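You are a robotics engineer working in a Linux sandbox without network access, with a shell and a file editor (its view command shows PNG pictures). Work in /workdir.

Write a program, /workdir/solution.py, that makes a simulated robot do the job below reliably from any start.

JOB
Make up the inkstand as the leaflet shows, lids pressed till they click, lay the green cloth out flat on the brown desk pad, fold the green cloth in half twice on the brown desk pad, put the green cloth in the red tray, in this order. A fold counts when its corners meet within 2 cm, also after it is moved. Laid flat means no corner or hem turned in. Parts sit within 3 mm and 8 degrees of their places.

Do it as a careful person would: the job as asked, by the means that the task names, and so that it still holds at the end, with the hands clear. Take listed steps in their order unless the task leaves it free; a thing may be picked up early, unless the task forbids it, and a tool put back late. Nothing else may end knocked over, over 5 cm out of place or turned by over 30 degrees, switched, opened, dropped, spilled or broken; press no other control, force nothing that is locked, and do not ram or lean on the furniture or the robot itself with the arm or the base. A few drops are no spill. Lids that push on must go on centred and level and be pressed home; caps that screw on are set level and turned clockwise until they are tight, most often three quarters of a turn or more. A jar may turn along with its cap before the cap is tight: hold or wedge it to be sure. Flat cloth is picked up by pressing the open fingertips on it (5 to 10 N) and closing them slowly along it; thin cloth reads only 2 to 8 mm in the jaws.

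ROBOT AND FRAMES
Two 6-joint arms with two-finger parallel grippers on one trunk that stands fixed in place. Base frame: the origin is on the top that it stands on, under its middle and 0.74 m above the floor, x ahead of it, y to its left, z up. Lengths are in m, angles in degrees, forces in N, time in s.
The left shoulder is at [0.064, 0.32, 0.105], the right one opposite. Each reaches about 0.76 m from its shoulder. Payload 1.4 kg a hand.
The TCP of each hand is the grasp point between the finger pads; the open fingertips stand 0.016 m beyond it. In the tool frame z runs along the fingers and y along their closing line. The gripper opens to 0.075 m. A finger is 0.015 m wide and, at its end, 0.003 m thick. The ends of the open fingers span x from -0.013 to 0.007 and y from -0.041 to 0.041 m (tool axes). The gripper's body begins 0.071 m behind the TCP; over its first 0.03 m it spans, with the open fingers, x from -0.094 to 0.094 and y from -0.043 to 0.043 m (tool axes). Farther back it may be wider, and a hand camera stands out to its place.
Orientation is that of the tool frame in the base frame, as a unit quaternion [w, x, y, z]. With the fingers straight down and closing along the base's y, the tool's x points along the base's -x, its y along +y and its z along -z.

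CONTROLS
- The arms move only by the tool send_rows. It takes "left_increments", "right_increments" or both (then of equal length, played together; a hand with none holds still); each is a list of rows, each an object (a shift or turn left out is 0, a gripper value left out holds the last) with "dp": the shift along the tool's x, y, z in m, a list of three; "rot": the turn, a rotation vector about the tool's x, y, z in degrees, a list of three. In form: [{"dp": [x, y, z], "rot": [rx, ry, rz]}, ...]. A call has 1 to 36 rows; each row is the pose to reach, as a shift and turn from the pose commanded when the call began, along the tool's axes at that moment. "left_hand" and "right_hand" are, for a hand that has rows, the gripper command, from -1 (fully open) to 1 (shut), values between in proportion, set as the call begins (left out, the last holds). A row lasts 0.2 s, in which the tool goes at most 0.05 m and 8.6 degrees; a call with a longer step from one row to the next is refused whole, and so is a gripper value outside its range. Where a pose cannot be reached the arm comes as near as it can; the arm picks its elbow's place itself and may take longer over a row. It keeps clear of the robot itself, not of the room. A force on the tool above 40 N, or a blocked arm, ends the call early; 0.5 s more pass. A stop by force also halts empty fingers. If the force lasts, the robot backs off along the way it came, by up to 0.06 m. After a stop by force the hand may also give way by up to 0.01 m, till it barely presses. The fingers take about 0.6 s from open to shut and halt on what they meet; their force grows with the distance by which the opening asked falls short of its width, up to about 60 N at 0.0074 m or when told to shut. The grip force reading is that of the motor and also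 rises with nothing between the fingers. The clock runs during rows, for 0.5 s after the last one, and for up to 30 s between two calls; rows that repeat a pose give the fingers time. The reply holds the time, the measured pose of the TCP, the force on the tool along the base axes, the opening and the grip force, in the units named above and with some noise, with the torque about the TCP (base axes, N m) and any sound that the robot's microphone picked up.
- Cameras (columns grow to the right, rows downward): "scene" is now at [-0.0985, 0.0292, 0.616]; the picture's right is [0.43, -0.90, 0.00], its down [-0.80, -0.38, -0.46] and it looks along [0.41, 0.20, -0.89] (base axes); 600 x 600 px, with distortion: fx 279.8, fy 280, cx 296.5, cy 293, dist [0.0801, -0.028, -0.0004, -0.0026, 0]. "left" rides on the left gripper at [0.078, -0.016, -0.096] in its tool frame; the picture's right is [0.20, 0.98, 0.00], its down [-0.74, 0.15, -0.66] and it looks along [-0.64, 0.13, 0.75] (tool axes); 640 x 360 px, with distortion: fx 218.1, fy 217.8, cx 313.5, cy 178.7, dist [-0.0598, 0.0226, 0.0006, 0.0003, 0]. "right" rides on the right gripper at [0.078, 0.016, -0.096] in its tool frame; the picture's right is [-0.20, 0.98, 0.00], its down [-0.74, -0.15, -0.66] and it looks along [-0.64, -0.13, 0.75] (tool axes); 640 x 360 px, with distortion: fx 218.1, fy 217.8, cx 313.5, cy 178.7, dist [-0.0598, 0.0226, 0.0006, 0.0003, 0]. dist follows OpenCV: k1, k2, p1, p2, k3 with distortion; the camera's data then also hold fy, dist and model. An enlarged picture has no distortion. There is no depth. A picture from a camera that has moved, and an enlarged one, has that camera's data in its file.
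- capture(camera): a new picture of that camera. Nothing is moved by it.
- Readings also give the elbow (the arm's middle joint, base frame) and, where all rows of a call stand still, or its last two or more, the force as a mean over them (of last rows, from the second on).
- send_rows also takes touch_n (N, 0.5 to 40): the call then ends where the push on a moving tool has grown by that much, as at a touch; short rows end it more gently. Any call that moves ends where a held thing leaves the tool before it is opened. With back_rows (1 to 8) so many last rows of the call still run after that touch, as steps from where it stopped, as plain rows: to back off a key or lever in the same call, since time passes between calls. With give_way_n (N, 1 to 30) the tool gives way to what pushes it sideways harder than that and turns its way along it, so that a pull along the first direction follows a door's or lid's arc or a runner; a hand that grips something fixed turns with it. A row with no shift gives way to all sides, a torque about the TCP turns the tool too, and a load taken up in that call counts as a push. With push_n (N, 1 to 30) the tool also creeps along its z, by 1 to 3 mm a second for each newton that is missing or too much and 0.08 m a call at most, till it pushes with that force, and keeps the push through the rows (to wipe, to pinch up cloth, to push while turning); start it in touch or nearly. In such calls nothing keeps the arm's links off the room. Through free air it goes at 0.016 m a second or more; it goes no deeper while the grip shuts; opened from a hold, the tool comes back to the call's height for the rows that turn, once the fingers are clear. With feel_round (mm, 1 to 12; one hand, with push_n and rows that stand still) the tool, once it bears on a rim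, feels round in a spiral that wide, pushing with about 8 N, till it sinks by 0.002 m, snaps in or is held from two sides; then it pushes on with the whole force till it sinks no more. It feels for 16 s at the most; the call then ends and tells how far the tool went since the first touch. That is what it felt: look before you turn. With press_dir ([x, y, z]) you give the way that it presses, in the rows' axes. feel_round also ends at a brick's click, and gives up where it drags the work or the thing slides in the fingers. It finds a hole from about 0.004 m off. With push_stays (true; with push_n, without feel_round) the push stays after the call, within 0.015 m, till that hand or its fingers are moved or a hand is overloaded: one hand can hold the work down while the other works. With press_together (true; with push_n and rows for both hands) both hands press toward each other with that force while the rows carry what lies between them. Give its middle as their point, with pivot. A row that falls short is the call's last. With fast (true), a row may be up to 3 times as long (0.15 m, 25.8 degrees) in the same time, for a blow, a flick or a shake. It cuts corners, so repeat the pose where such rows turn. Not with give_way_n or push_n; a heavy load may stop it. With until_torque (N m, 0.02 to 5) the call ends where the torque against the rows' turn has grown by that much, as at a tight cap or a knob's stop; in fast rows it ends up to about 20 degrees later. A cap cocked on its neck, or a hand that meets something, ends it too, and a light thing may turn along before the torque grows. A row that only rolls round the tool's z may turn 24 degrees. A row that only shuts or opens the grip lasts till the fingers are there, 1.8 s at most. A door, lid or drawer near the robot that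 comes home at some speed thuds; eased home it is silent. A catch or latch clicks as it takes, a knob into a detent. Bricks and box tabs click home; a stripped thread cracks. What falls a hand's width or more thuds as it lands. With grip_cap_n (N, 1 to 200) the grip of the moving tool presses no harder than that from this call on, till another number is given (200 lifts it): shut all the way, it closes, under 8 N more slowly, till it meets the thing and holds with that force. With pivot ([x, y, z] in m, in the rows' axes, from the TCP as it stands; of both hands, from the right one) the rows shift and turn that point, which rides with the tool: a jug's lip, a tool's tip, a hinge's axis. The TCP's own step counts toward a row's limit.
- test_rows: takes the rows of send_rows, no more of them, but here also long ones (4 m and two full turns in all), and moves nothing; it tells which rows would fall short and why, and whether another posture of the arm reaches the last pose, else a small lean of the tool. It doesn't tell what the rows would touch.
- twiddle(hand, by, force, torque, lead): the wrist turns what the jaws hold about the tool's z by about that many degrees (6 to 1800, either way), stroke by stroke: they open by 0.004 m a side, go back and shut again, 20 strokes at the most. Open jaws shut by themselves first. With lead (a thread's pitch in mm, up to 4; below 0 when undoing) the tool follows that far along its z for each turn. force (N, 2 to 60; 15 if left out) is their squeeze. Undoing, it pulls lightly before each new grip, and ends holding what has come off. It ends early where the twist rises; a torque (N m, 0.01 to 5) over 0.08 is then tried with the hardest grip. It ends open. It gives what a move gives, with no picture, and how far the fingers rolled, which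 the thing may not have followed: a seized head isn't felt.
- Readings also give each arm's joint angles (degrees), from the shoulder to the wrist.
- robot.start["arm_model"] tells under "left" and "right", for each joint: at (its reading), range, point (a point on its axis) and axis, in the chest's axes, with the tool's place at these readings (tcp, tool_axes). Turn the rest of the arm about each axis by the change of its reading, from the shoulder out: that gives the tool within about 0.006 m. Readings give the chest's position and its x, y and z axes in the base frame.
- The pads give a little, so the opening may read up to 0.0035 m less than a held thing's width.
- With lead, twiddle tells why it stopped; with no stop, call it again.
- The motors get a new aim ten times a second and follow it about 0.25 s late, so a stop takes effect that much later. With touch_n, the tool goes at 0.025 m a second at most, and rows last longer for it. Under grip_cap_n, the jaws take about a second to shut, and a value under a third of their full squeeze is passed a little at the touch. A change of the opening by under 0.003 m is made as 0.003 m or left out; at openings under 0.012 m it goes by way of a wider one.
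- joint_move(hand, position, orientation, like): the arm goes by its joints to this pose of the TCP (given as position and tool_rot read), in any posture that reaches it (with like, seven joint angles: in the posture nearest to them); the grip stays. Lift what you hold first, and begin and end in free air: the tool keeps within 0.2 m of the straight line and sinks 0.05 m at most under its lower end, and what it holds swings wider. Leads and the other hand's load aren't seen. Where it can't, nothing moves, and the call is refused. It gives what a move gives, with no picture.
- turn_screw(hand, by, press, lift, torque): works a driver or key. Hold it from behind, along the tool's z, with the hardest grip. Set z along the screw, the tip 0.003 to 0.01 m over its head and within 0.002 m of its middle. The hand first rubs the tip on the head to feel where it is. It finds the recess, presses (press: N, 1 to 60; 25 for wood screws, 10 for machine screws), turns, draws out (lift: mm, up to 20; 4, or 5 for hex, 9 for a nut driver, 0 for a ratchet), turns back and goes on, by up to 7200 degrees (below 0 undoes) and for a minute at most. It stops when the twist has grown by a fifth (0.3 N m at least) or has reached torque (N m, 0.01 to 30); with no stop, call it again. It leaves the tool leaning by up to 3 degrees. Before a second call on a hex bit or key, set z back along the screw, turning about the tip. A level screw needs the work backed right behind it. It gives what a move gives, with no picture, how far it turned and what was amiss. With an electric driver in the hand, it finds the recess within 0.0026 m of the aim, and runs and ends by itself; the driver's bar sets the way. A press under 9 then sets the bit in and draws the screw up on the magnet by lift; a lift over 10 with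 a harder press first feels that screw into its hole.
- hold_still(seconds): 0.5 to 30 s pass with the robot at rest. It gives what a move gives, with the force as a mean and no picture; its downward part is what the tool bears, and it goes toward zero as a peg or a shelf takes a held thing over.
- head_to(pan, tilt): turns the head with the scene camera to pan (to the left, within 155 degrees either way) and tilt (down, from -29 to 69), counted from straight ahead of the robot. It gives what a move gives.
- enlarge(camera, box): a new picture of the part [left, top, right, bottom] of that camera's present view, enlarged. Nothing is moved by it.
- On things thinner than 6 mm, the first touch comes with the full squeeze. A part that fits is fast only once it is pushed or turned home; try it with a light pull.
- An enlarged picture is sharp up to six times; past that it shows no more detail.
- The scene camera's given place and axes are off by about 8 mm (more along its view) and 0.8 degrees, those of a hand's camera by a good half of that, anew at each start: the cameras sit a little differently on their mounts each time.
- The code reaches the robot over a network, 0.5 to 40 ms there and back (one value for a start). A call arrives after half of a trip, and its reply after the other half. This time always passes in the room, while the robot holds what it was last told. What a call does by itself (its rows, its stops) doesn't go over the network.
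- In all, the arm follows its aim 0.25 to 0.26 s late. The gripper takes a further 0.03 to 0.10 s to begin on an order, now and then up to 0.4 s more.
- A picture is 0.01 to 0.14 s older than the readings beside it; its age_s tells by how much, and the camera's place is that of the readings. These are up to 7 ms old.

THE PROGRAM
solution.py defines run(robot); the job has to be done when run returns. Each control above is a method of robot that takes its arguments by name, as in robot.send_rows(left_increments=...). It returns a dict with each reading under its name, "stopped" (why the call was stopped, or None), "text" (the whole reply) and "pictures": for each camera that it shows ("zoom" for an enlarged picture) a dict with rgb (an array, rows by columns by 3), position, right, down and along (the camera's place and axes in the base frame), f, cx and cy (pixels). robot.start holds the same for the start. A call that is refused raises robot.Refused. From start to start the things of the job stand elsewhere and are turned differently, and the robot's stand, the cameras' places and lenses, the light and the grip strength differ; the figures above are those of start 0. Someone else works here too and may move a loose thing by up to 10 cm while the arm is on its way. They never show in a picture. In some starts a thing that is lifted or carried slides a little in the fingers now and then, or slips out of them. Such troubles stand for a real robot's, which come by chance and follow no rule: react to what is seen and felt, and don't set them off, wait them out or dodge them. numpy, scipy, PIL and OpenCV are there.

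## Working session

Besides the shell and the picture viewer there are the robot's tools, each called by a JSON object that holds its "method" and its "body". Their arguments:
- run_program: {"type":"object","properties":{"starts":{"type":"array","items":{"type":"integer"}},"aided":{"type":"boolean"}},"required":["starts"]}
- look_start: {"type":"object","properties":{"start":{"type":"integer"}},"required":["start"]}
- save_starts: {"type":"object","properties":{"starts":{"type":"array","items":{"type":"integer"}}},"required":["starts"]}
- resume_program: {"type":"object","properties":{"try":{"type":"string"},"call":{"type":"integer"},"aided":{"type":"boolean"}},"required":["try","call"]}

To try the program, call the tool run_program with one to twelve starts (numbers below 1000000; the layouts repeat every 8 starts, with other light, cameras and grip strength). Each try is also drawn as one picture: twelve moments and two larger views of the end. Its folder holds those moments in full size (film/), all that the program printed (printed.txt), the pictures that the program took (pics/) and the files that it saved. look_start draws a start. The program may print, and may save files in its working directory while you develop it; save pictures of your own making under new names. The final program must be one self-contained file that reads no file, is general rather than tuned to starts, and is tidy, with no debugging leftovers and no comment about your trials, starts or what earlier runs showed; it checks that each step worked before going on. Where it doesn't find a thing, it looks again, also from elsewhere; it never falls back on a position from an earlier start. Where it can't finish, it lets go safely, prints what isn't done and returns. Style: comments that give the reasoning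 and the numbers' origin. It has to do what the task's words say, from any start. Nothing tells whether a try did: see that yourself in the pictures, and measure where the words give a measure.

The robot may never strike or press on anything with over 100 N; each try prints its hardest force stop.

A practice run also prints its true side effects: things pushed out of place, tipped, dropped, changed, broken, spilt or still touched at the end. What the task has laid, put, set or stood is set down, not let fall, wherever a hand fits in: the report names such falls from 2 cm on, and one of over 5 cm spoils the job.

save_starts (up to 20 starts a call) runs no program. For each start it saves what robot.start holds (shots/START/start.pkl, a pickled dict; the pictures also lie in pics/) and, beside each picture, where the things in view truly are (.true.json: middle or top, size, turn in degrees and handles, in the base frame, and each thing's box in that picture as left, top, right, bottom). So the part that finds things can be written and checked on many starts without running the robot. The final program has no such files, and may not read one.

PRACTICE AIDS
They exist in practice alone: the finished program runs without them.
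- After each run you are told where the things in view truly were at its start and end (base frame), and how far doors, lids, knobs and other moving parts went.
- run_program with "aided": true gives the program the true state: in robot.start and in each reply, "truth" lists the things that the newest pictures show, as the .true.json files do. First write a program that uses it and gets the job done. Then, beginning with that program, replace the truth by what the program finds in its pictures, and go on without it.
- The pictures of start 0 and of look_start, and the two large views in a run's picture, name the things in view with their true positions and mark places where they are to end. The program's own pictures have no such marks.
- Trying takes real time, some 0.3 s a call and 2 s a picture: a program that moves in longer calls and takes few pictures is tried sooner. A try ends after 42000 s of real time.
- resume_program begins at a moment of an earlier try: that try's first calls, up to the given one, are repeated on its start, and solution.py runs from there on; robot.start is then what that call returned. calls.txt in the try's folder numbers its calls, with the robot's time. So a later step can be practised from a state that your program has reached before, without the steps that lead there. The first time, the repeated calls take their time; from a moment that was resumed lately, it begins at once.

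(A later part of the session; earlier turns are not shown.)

View /workdir/pics/m.png

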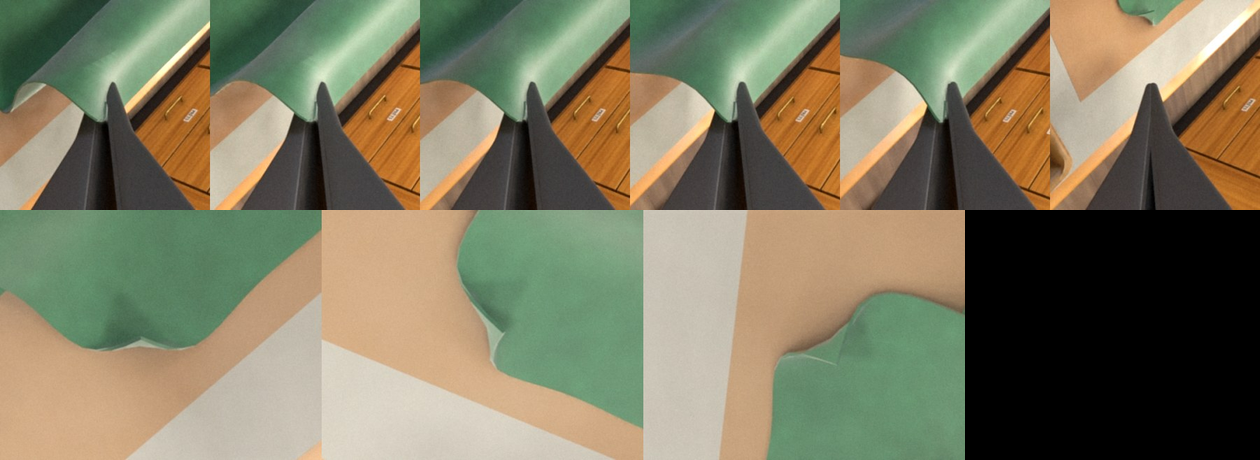

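```bash
cd /workdir && ls && wc -l src/*.py && cat tools/b.sh
```

```text
__pycache__
old
pics
runs
shots
solution.py
src
src_068
src_073
src_078
src_088
src_095
src_096
start0
tools
   251 src/a_geo.py
   286 src/b_see.py
   376 src/c_rig.py
   197 src/d_cal.py
   109 src/dbg.py
     0 src/exp.py
   119 src/f_ink.py
   351 src/g_ink.py
   176 src/m_cloth.py
   267 src/n_cloth.py
   374 src/p_fold.py
  2506 total
#!/bin/bash
cd /workdir/src; cat [a-y]_*.py dbg.py ${1:-exp.py} > ../solution.py; python3 -m py_compile ../solution.py
```

```bash
cd /workdir && cat src/m_cloth.py
```

```text
# ------------------------------------------------------------------ cloth

CLOTH_SIDE = 0.31
CLOTH_PLAN = Plan((-0.08, -0.36), (0.50, 0.52), 0.001)
GATHER = 0.045  # the opening from which a pinch begins
NIP = 0.0004  # this opening holds a ridge of cloth with some 10 N; shut hard, the fingers mat its layers together
EMPTY = 0.0008  # half of what one layer reads between shut fingers
HEAP = 0.24 * CLOTH_SIDE ** 2  # the most that a crumpled cloth covers
STRIDE = 0.002  # between the points of an outline of the cloth


def behind_robot(rig, view, z):
    """The cells of the plan that the robot hides, or nearly hides, from its head."""
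    robot = behind(view, np.r_[rig.left.posture.balls, rig.right.posture.balls, POLE[:8], FOOT_PLATE], 0.015)
    return sample(robot, view.project(at(CLOTH_PLAN.xy, z))) > 0


def cloth_in(rig, view, z, hidden):
    """The cells of the plan that show cloth in a picture.

    In any light, green is 1.26 times as high against red on grey things as on the pad, and 2 times
    on the cloth. Its sheen is grey, so grey counts where nothing but the pad could be in view.
    """
    uv, pad = view.project(at(CLOTH_PLAN.xy, z)), rig.model['pad']
    rgb, seen = sample(blur(view.rgb, 1.0), uv) + 0.1, view.inside(uv)
    bare = (np.abs((CLOTH_PLAN.xy - pad[:2]) @ rot('z', pad[2])[:2, :2]).max(-1) < PAD_SIDE / 2 - 0.006) & seen & ~hidden
    ratio = rgb[..., 1] / rgb[..., 0]
    if bare.any() and np.percentile(ratio[bare], 3) < 0.86:
        rig.pad_colour = np.median(rgb[bare & (ratio < 1.08 * np.percentile(ratio[bare], 3))], 0)
    red, green, _ = rig.pad_colour
    sure = rgb[..., 1] > 1.40 * green / red * rgb[..., 0] + 1.5
    sheen = bare & (ratio > 1.16 * green / red) & (rgb[..., 0] < 0.8 * red)
    mask = ndimage.binary_opening(seen & (sure | sheen), iterations=1)
    return largest(ndimage.binary_closing(mask, iterations=2), sure)


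class Patch:
    """The cloth as the head sees it, taken to lie at the height z."""

    def __init__(self, rig, z=0.002):
        points = None
        for _ in range(2):
            self.view = rig.look(points, 14)
            self.hidden = behind_robot(rig, self.view, z)
            mask = cloth_in(rig, self.view, z, self.hidden)
            if mask.sum() * CLOTH_PLAN.cell ** 2 < 0.03 * CLOTH_SIDE ** 2:
                raise Trouble('the cloth is not to be seen')
            points = at(CLOTH_PLAN.xy[mask][::37], z)
        self.trace(ndimage.binary_fill_holes(mask), CLOTH_PLAN.picture(self.view, z)[0][..., 1])

    def trace(self, mask, light):
        """Find the outline, and the creases: where the shading changes by 2.5 % a millimetre."""
        self.mask, self.area = mask, mask.sum() * CLOTH_PLAN.cell ** 2
        self.middle = CLOTH_PLAN.xy[mask].mean(0)
        self.depth = ndimage.distance_transform_edt(mask) * CLOTH_PLAN.cell
        self.creased = ndimage.gaussian_gradient_magnitude(np.log(light + 5), 1.3) > 0.025
        contour = cv2.findContours(mask.astype(np.uint8), cv2.RETR_EXTERNAL, cv2.CHAIN_APPROX_NONE)[0][0]
        rim = ndimage.gaussian_filter1d(CLOTH_PLAN.place(contour[:, 0]), 1.0, axis=0, mode='wrap')
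        way = np.r_[0, np.cumsum(length(np.diff(rim, axis=0)))]
        self.rim = np.stack([np.interp(np.arange(0, way[-1], STRIDE), way, part) for part in rim.T], -1)

    def stretch(self, i, j):
        """The outline from its point i on to j."""
        return np.roll(self.rim, -i, 0)[:(j - i) % len(self.rim) + 1]

    def roughness(self, i, j):
        """The creased share of the 25 mm of cloth that border a stretch of the outline."""
        band = (self.depth > 0.006) & (self.depth < 0.025)
        near = cdist(CLOTH_PLAN.xy[band][::3], self.stretch(i, j)[::4]).min(1) < 0.025
        return self.creased[band][::3][near].mean()

    def legs(self, reach):
        n = round(reach / STRIDE)
        return np.roll(self.rim, -n, 0) - self.rim, np.roll(self.rim, n, 0) - self.rim

    def angles(self, reach):
        """The inner angle of the outline at each of its points, between legs of this length."""
        ahead, back = (np.degrees(np.arctan2(leg[:, 1], leg[:, 0])) for leg in self.legs(reach))
        return (back - ahead) % 360

    def cornerness(self, i):
        """Up to 1 for a true corner lying flat: folds are rounded, and meet a hem at any angle."""
        near, far = self.angles(0.012)[i], self.angles(0.03)[i]
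        square = np.exp(-((near - 97) / 22) ** 2 - ((far - 93) / 16) ** 2)
        return max(square, 0.4 * (near < 90 and far < 90))

    def vertices(self, widest=150):
        angle = (self.angles(0.012) + self.angles(0.03)) / 2
        return np.flatnonzero((angle == ndimage.minimum_filter1d(angle, 17, mode='wrap')) & (angle < widest))

    def within(self, point, depth):
        """The nearest place that lies this far inside the outline."""
        inside = CLOTH_PLAN.xy[self.depth >= depth]
        return inside[length(inside - point).argmin()]

    def along_hem(self, i, way, depth=0.009):
        """Places for two fingertips just inside the outline, from its point i on (way: 1 or -1)."""
        outer = self.within(self.rim[i % len(self.rim)], depth)
        ahead = np.roll(self.rim, -i, 0)[::way]
        inner = self.within(ahead[np.argmax(length(ahead - outer) > GATHER)], depth)
        return outer, outer + GATHER * unit(inner - outer)

    def bulge(self, i, way):
        """How far the next 6 cm of the outline stray from a straight line."""
        leg = np.roll(self.rim, -i, 0)[::way][3:30]
        return np.ptp(leg @ toward(heading(leg[-1] - leg[0]) + 90))

    def hems(self):
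        """Stretches (doubt, i, j) of the outline that may be a hem lying open: long, straight, smooth, from a corner."""
        bends = cv2.approxPolyDP(self.rim.astype(np.float32), 0.007, True)[:, 0]
        ends, found = list(self.vertices(145)), []
        ends += [i for i in cdist(bends, self.rim).argmin(1) if length(self.rim[ends] - self.rim[i]).min() > 0.025]
        for i, j in itertools.permutations(ends, 2):
            stretch, chord = self.stretch(i, j), self.rim[j] - self.rim[i]
            if length(chord) > 0.09 and len(stretch) * STRIDE < 1.4 * length(chord):
                crooked = np.ptp(stretch @ toward(heading(chord) + 90))
                whole = abs(length(chord) - CLOTH_SIDE) < 0.017 and crooked < 0.015 and self.area > 0.6 * CLOTH_SIDE ** 2
                found.append((-4 * whole + np.interp(length(chord), [0.09, 0.16, 0.31, 0.33, 0.36], [3.5, 2, 0, 0, 4]) + crooked / 0.02
                              + 8 * self.roughness(i, j) - 1.5 * (self.cornerness(i) + self.cornerness(j)), i, j))
        return sorted(found)

    def far_edge(self, width, slack=0.035):
        """The right and left ends of a straight edge of this width that faces away from the robot, if there is one."""
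        found, corners = [], self.vertices(130)
        for i in corners:
            for j in corners:
                edge, way = self.rim[j] - self.rim[i], (j - i) % len(self.rim) * STRIDE
                if abs(length(edge) - width) < slack and way < 1.12 * length(edge) and abs(heading(edge) - 90) < 45:
                    found.append((abs(length(edge) - width), i, j))
        return self.rim[list(min(found)[1:])] if found else None

    def onto_far_edge(self, ends):
        """Two points shifted along x onto the line that fits the far edge between them, where no hand hides it."""
        columns = np.flatnonzero(self.mask.any(0))
        edge = CLOTH_PLAN.xy[-1 - self.mask[::-1, columns].argmax(0), columns]
        edge = edge[(edge[:, 1] > ends[0, 1] + 0.04) & (edge[:, 1] < ends[1, 1] - 0.025)]
        slope, offset = stats.theilslopes(edge[:, 0], edge[:, 1])[:2]
        return np.c_[offset + slope * ends[:, 1], ends[:, 1]]

    def far_corners(self):
        return self.rim[(self.rim @ [[1, 1], [-1, 1]]).argmax(0)]

    def near_corners(self):
        return self.rim[(self.rim @ [[-1, -1], [-1, 1]]).argmax(0)]

    def in_plain_view(self, points):
        return sample(self.hidden.astype(np.float32), CLOTH_PLAN.pixel(points)) == 0

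    def quadrangle(self):
        """Corners of the four straight sides that fit the outline: near left, near right, far right, far left."""
        box = cv2.boxPoints(cv2.minAreaRect(self.rim.astype(np.float32))).astype(float)
        out = unit(box - np.roll(box, 1, 0)) + unit(box - np.roll(box, -1, 0))
        corners = box[np.argsort([(heading(v) - 90) % 360 for v in out])]
        for _ in range(3):
            nearest = np.where(self.in_plain_view(self.rim), self.off_sides(corners).argmin(0), 4)
            if np.bincount(nearest, minlength=4)[:4].min() < 5:
                break
            lines = [cv2.fitLine(self.rim[nearest == k] * 1000, cv2.DIST_L1, 0, 0.01, 0.01).ravel() for k in range(4)]
            lines = np.array([[-dy, dx, (dy * x - dx * y) / 1000] for dx, dy, x, y in lines], float)
            crossings = np.cross(np.roll(lines, 1, 0), lines)
            corners = crossings[:, :2] / crossings[:, 2:]
        return corners

    def bluntness(self):
        """By how much the outline falls short of each of those corners."""
        return cdist(self.quadrangle(), self.rim).min(1)

    def off_sides(self, corners):
        """Distances of the outline's points from each side of a polygon."""
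        sides, ways = np.roll(corners, -1, 0) - corners, self.rim - corners[:, None]
        share = np.clip(np.einsum('kni,ki->kn', ways, sides) / length(sides)[:, None] ** 2, 0, 1)
        return length(ways - share[..., None] * sides[:, None])
```

```bash
cd /workdir && cat src/n_cloth.py
```

```text
# --------------------------------------------------------- handling cloth

SCOOP_TILT = 50  # degrees from upright, as far as the hand's body allows


def scooping(arm, flip=0.0):
    """The tilt of a hand that has scooped up an edge and turned it over by this share of half a turn.

    The left wrist runs out of roll first, and makes up for it by leaning.
    """
    return (20 * flip, -SCOOP_TILT + 5 * flip, -135 * flip) if arm.side == 'left' else (0, SCOOP_TILT, 175 * flip)


def sole(R):
    """From the TCP to the middle of the line on which the ends of the fingers bear."""
    return R @ [np.interp(-R[2, 0], [-0.09, 0.09], [HEEL, TOE]), 0, TIP]


def standing(point, R):
    return np.asarray(point, float) - sole(R), R


def compromise(wishes, before=None, beside=None):
    """Turns (rotation vectors) away from the wished poses that give the arms room, and the poses then.

    wishes gives each arm's (point, R); the turns are kept small and near to those before.
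    A single arm makes room for the other as it stands, or for the posture beside that it is to take.
    """
    idle = [beside or arm.other.posture for arm in wishes if arm.other not in wishes]
    before = np.zeros(3 * len(wishes)) if before is None else before

    @functools.lru_cache(None)
    def posture(arm, *vector):
        return Posture(arm, standing(wishes[arm][0], turn(vector) @ wishes[arm][1]))

    def postures(x):
        return [posture(arm, *vector) for arm, vector in zip(wishes, x.reshape(-1, 3))]

    def room(x):
        both = postures(x)
        return np.concatenate([each.room for each in both] + [[Posture.apart(*both, *idle)]])

    def misfit(x):
        return np.r_[x / 40, (x - before) / 60, np.logaddexp(0, 5 * (0.8 - room(x)))]

    x, rng = descend(misfit, before), np.random.default_rng(0)
    for _ in range(12):
        if room(x).min() < 0.7:  # caught in a corner
            x = min(x, descend(misfit, before + rng.normal(0, 15, len(x))), key=lambda x: length(misfit(x)))
    if room(x).min() < 0.6: LOG('tight', [w[0] for w in wishes.values()], x.round(), np.argmin(room(x)), 'room %.2f' % room(x).min())
    if room(x).min() < 0.4:
        raise Trouble('the arms have no room')
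    return x, [each.pose for each in postures(x)]


def carry(rig, routes, step=0.025, beside=None):
    """Lead the fingertips along routes of (x, y, z, yaw) and maybe a new tilt, leaning no more than the arms need."""
    routes = {arm: np.array([[*station, *arm.tilt][:7] for station in [[*arm.spot, arm.yaw], *route]], float)
              for arm, route in routes.items()}
    counts = np.max([length(np.diff(route, axis=0) / ([0.03, 0.03, 0.04] + 4 * [20])) for route in routes.values()], 0)
    fine = [np.concatenate([np.linspace(a, b, int(n) + 2)[1:] for a, b, n in zip(route, route[1:], counts)])
            for route in routes.values()]
    turns = np.concatenate([turn_of(arm.goal[1] @ down(arm.yaw, *arm.tilt).T) for arm in routes])
    stations = []
    for points in zip(*fine):
        turns, poses = compromise({arm: (p[:3], down(*p[3:])) for arm, p in zip(routes, points)}, turns, beside)
        stations.append(poses)
    for arm, route in routes.items():
        arm.yaw, *arm.tilt = route[-1, 3:]
    return rig.travel(dict(zip(routes, zip(*stations))), step, free=False)


def carry_between(rig, way, step=0.025):
    """Lead both hands as one through stations of (x, y, z, span, turn): their middle, distance and turn from y."""
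    now = wrap(heading(rig.left.spot - rig.right.spot) - 90)
    return carry(rig, {arm: [[*([x, y] + k * span / 2 * toward(turned + 90)), z, arm.yaw + turned - now,
                              *(scooping(arm, *flip) if flip else ())] for x, y, z, span, turned, *flip in way]
                       for arm, k in ((rig.left, 1), (rig.right, -1))}, step)


def shift(rig, moves, step=0.012, beside=None):
    return carry(rig, {arm: [[*(arm.spot + move), arm.yaw]] for arm, move in moves.items()}, step, beside)


def lift_off(rig, arms):
    shift(rig, {arm: 0.05 * UP for arm in arms}, 0.02)


class Stance:
    """A way for a hand to stand on the cloth, with one open fingertip on outer and the other toward a heading.

    On spread cloth the inner finger stays (meet 1), so that the rest lies as it was seen;
    on a heap the fingers meet halfway (meet 0), or they would dig into more layers.
    """

    def __init__(self, arm, outer, direction, pitch, meet, cost):
        self.arm, self.pitch, self.meet = arm, pitch, meet
        self.spot, self.ridge = (outer + share * GATHER / 2 * toward(direction) for share in (1, 1 + meet))
        self.yaw = arm.outward(self.spot) + wrap(direction + 90 - arm.outward(self.spot), 180)
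        self.inner, R = np.sign(toward(self.yaw + 90) @ toward(direction)), down(self.yaw, pitch)
        self.open = Posture(arm, standing(at(self.spot, -0.005), R), GATHER)
        self.shut = Posture(arm, standing(at(self.ridge, -0.005), R), 0.0)
        room = min(min(each.room.min(), each.apart(arm.other.posture) - 0.5) for each in (self.open, self.shut))
        self.cost = cost + (pitch / 60) ** 2 + 4 * max(0, 1.2 - room)
        if arm.side == 'left':  # folded up beside its foot, this arm mostly fails to raise a ridge
            self.cost += np.interp(self.spot[0], [0.13, 0.2], [2, 0])


def stances_on(arm, patch, i, way):
    """Stances for pinching an end of a hem. A ridge forms most surely across a hem, least so on the bias."""
    corner = patch.angles(0.03)[i] < 150
    outer, inner = patch.along_hem(i + (0 if corner else 6 * way), way)
    along = heading(inner - outer)
    choices = [(along, patch.bulge(i, way) / 0.005), (along + 90 * way, 1.0)]
    if corner:
        across = wrap(heading(patch.along_hem(i, -way)[1] - outer) - along)
        choices[1:] = [(along + np.clip(across, -95, 95), 0.6 + patch.bulge(i, -way) / 0.01), (along + across / 2, 1.0)]
    meet = int(patch.area > HEAP)
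    best = [min((Stance(arm, outer, direction, pitch, meet, cost) for pitch in range(-32, 50, 8)), key=lambda each: each.cost)
            for direction, cost in choices]
    return [each for each in best if each.cost < 3.5]


def set_down(rig, wishes, force):
    poses = dict(zip(wishes, compromise(wishes)[1]))
    for arm, pose in poses.items():
        arm.go(*pose, opening=arm.opening)
    low = compromise({arm: (at(point, 0.007), R) for arm, (point, R) in wishes.items()})[1]
    rig.travel({arm: [standing(at(point, z), R if arm.opening > 0.01 else pose[1]) for z in (0.025, 0.007)]
                for (arm, (point, R)), pose in zip(wishes.items(), low)}, 0.015)
    for arm in wishes:
        press(arm, force)


def work_fingers(rig, arms, opening, meet, step, rest=0, cap=200):
    """Open or shut pressing fingers; meet 1 keeps the inner one still, 0 their middle.

    They go in steps, because a lower layer of cloth only follows fingers that are slow.
    """
    starts = {arm: (*arm.goal, arm.opening) for arm in arms}
    steps = max(1, int(np.ceil(max(abs(arm.opening - opening) for arm in arms) / step)))
    for share in np.arange(1, steps + 1) / steps:
        closed = {arm: share * (start[2] - opening) for arm, start in starts.items()}
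        poses = {arm: [(p + meet * arm.inner * R[:, 1] * closed[arm] / 2, R)] for arm, (p, R, _) in starts.items()}
        openings = {arm: start[2] - closed[arm] for arm, start in starts.items()}
        for _ in range(3):
            try:
                rig.play(poses, openings, rest=rest, free=False, grip_cap_n=cap)
                break
            except Trouble:  # a ridge that collapses between the fingers is taken for a thing lost
                pass


def pinch(stance):
    """Press the open fingertips on the cloth, shut them on a ridge of it and raise that a little."""
    arm = stance.arm
    arm.yaw, arm.tilt, arm.inner, arm.opening = stance.yaw, (stance.pitch, 0, 0), stance.inner, GATHER
    if not arm.rig.rehearsing: LOG('stance', arm.side, stance.spot, 'cost %.2f yaw %.0f pitch %.0f' % (stance.cost, stance.yaw, stance.pitch))
    set_down(arm.rig, {arm: (at(stance.spot, 0.08), stance.open.pose[1])}, 7)
    work_fingers(arm.rig, [arm], 0.012, stance.meet, 0.012)
    work_fingers(arm.rig, [arm], NIP, 0, 0.012, cap=15)  # so small an opening is only met by a hand at rest
    arm.move(arm.goal[0] + 0.015 * UP, step=0.004)
    if not arm.rig.rehearsing: LOG('pinched', arm.width, arm.SQ)
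    check_hold([arm])


def holds(arm):
    return arm.opening < 2 * NIP and arm.width > EMPTY


def check_hold(arms):
    if not all(map(holds, arms)):
        raise Trouble('a hand does not hold the cloth')


def let_go(rig, arms, opening=0.04):
    rig.play({arm: [arm.goal] * 3 for arm in arms}, {arm: opening for arm in arms}, rest=0)
    lift_off(rig, arms)


def slide(rig, spots, pivot, goal, angle):
    """Press the hands on their spots of the cloth and draw it over the desk.

    Its point pivot comes to the goal while it turns by the angle. The hands lean from the start as
    they must at the end, and part a little, which keeps the cloth between them taut. The soft
    wrists trail; part of that is made up for, and the rest they catch up as they slowly ease off.
    """
    for arm, spot in spots.items():
        arm.yaw, arm.tilt, arm.opening = arm.outward(spot) - angle / 2, (0, 0, 0), 0.004
    places = np.linspace([*pivot, 0], [*goal, angle], 2 + int(abs(angle) / 12))
    for where in places[[-1, 0]]:
        wishes = {arm: (placed(at(spot - pivot, 0), where), down(arm.yaw + where[2], *arm.tilt)) for arm, spot in spots.items()}
        for arm, (_, R) in zip(spots, compromise(wishes)[1]):
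            arm.yaw, *arm.tilt = *angles_of(rot('z', -where[2]) @ R), 0
    set_down(rig, {arm: (at(spot, 0.04), down(arm.yaw, *arm.tilt)) for arm, spot in spots.items()}, 6); f0 = [(arm.spot - at(spots[arm], 0)) * 1000 for arm in spots]
    middle = np.mean(list(spots.values()), 0)
    carry(rig, {arm: [[*placed(at(spot - pivot + 0.003 * unit(spot - middle), arm.spot[2] - 0.001), where), arm.yaw + where[2]]
                      for where in places[1:]] for arm, spot in spots.items()}, 0.008); f1 = [np.r_[(arm.read[0] - arm.aim[0])[:2] * 1000, arm.force[2]] for arm in spots]
    lags = {arm: at(0.6 * (arm.aim[0] - arm.read[0]), 0) for arm in spots}
    shift(rig, lags, 0.002)
    shift(rig, {arm: at(-lag / 2, 0.005) for arm, lag in lags.items()}, 0.001)
    lift_off(rig, spots); LOG('   slide', *np.round(f0), '|', *np.round(f1), [np.round(arm.tilt) for arm in spots])


def scoop(rig, sides):
    """Take the cloth by its faces where it juts over the desk's edge; sides gives each hand's y of its edge.

    The lower finger dives past the edge, reaches 25 mm under all layers, rises with them and moves a little
    way in over the desk.
    """
    width = np.ptp(list(sides.values()))  # on narrow cloth the upper fingers would meet
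    opening, under = np.interp(width, [0.15, 0.18], [0.06, FULL_OPENING]), min(0.025, (width - 0.098) / 2)
    for arm in sides:
        arm.yaw, arm.tilt, arm.opening = 0.0, scooping(arm), opening
    wishes = {arm: (np.array([rig.brink + 0.02, y, 0.02]), down(0, *arm.tilt)) for arm, y in sides.items()}
    stations = {}
    for (arm, y), (_, R) in zip(sides.items(), compromise(wishes)[1]):
        arm.inner = -np.sign(R[2, 1])
        toe, slant = R @ [0.007, arm.inner * opening / 2, TIP], min(0, R[0, 2] / R[2, 2])
        stations[arm] = [([rig.brink + x + slant * min(z, 0), y + MIRROR[arm.side] * inward, z] - toe, R) for x, inward, z in
                         [(0.012, -0.018, 0.015), (0.008, -0.012, -0.026), (0.005, under, -0.033), (0.003, under, 0.004),
                          (-0.002, under, 0.004)]]
        arm.go(*stations[arm].pop(0), opening=opening)
    rig.travel({arm: way[:2] for arm, way in stations.items()}, 0.008); ims = [HANDS(rig)]
    rig.travel({arm: way[2:] for arm, way in stations.items()}, 0.008); ims += [HANDS(rig)]
    work_fingers(rig, list(sides), 0.0, 1, 0.016, 1); ims += [HANDS(rig)]; SAVE('scoop', np.hstack(ims))
    LOG('scoop', [arm.width for arm in sides])
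    check_hold(sides)


def slip_out(rig, arms):
    """Let go of scooped cloth; the lower fingers leave sideways, so that their pulls cancel."""
    for arm in arms:
        arm.inner = -np.sign(arm.goal[1][2, 1])
    work_fingers(rig, arms, 0.02, 1, 0.02, 1)
    shift(rig, {arm: at(-MIRROR[arm.side] * 0.035 * toward(arm.yaw + 90), 0.003) for arm in arms})
    lift_off(rig, arms)


def put_down(rig):
    """After a mishap, lay whatever hangs from the hands on the pad, and free them."""
    holding = [arm for arm in rig.arms if holds(arm) and arm.tips[2] > 0.04]
    withdraw(rig, [arm for arm in rig.arms if arm not in holding])
    if holding:
        move = rig.model['pad'][:2] + [0.08, -0.04] - np.mean([arm.spot[:2] for arm in holding], 0)
        with contextlib.suppress(Trouble):
            shift(rig, {arm: at(move, max(0, 0.15 - arm.spot[2])) for arm in holding}, 0.025)
        with contextlib.suppress(Trouble):
            shift(rig, {arm: (0.012 - arm.spot[2]) * UP for arm in holding}, 0.025)
            if holding[0].opening < NIP / 2:
                slip_out(rig, holding)
        withdraw(rig, holding)


def withdraw(rig, arms):
    """Open the hands and take them aside; an arm that is in the other's way gets a second turn."""
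    for arm in 2 * list(arms):
        with contextlib.suppress(Trouble):
            if arm.opening < 0.03:
                arm.grip(0.03)
        with contextlib.suppress(Trouble):
            if arm.tips[2] < 0.045:
                arm.move(arm.goal[0] + (0.06 - arm.tips[2]) * unit(UP - arm.goal[1][:, 2]))
        with contextlib.suppress(Trouble):
            step_aside(rig, [arm])
```

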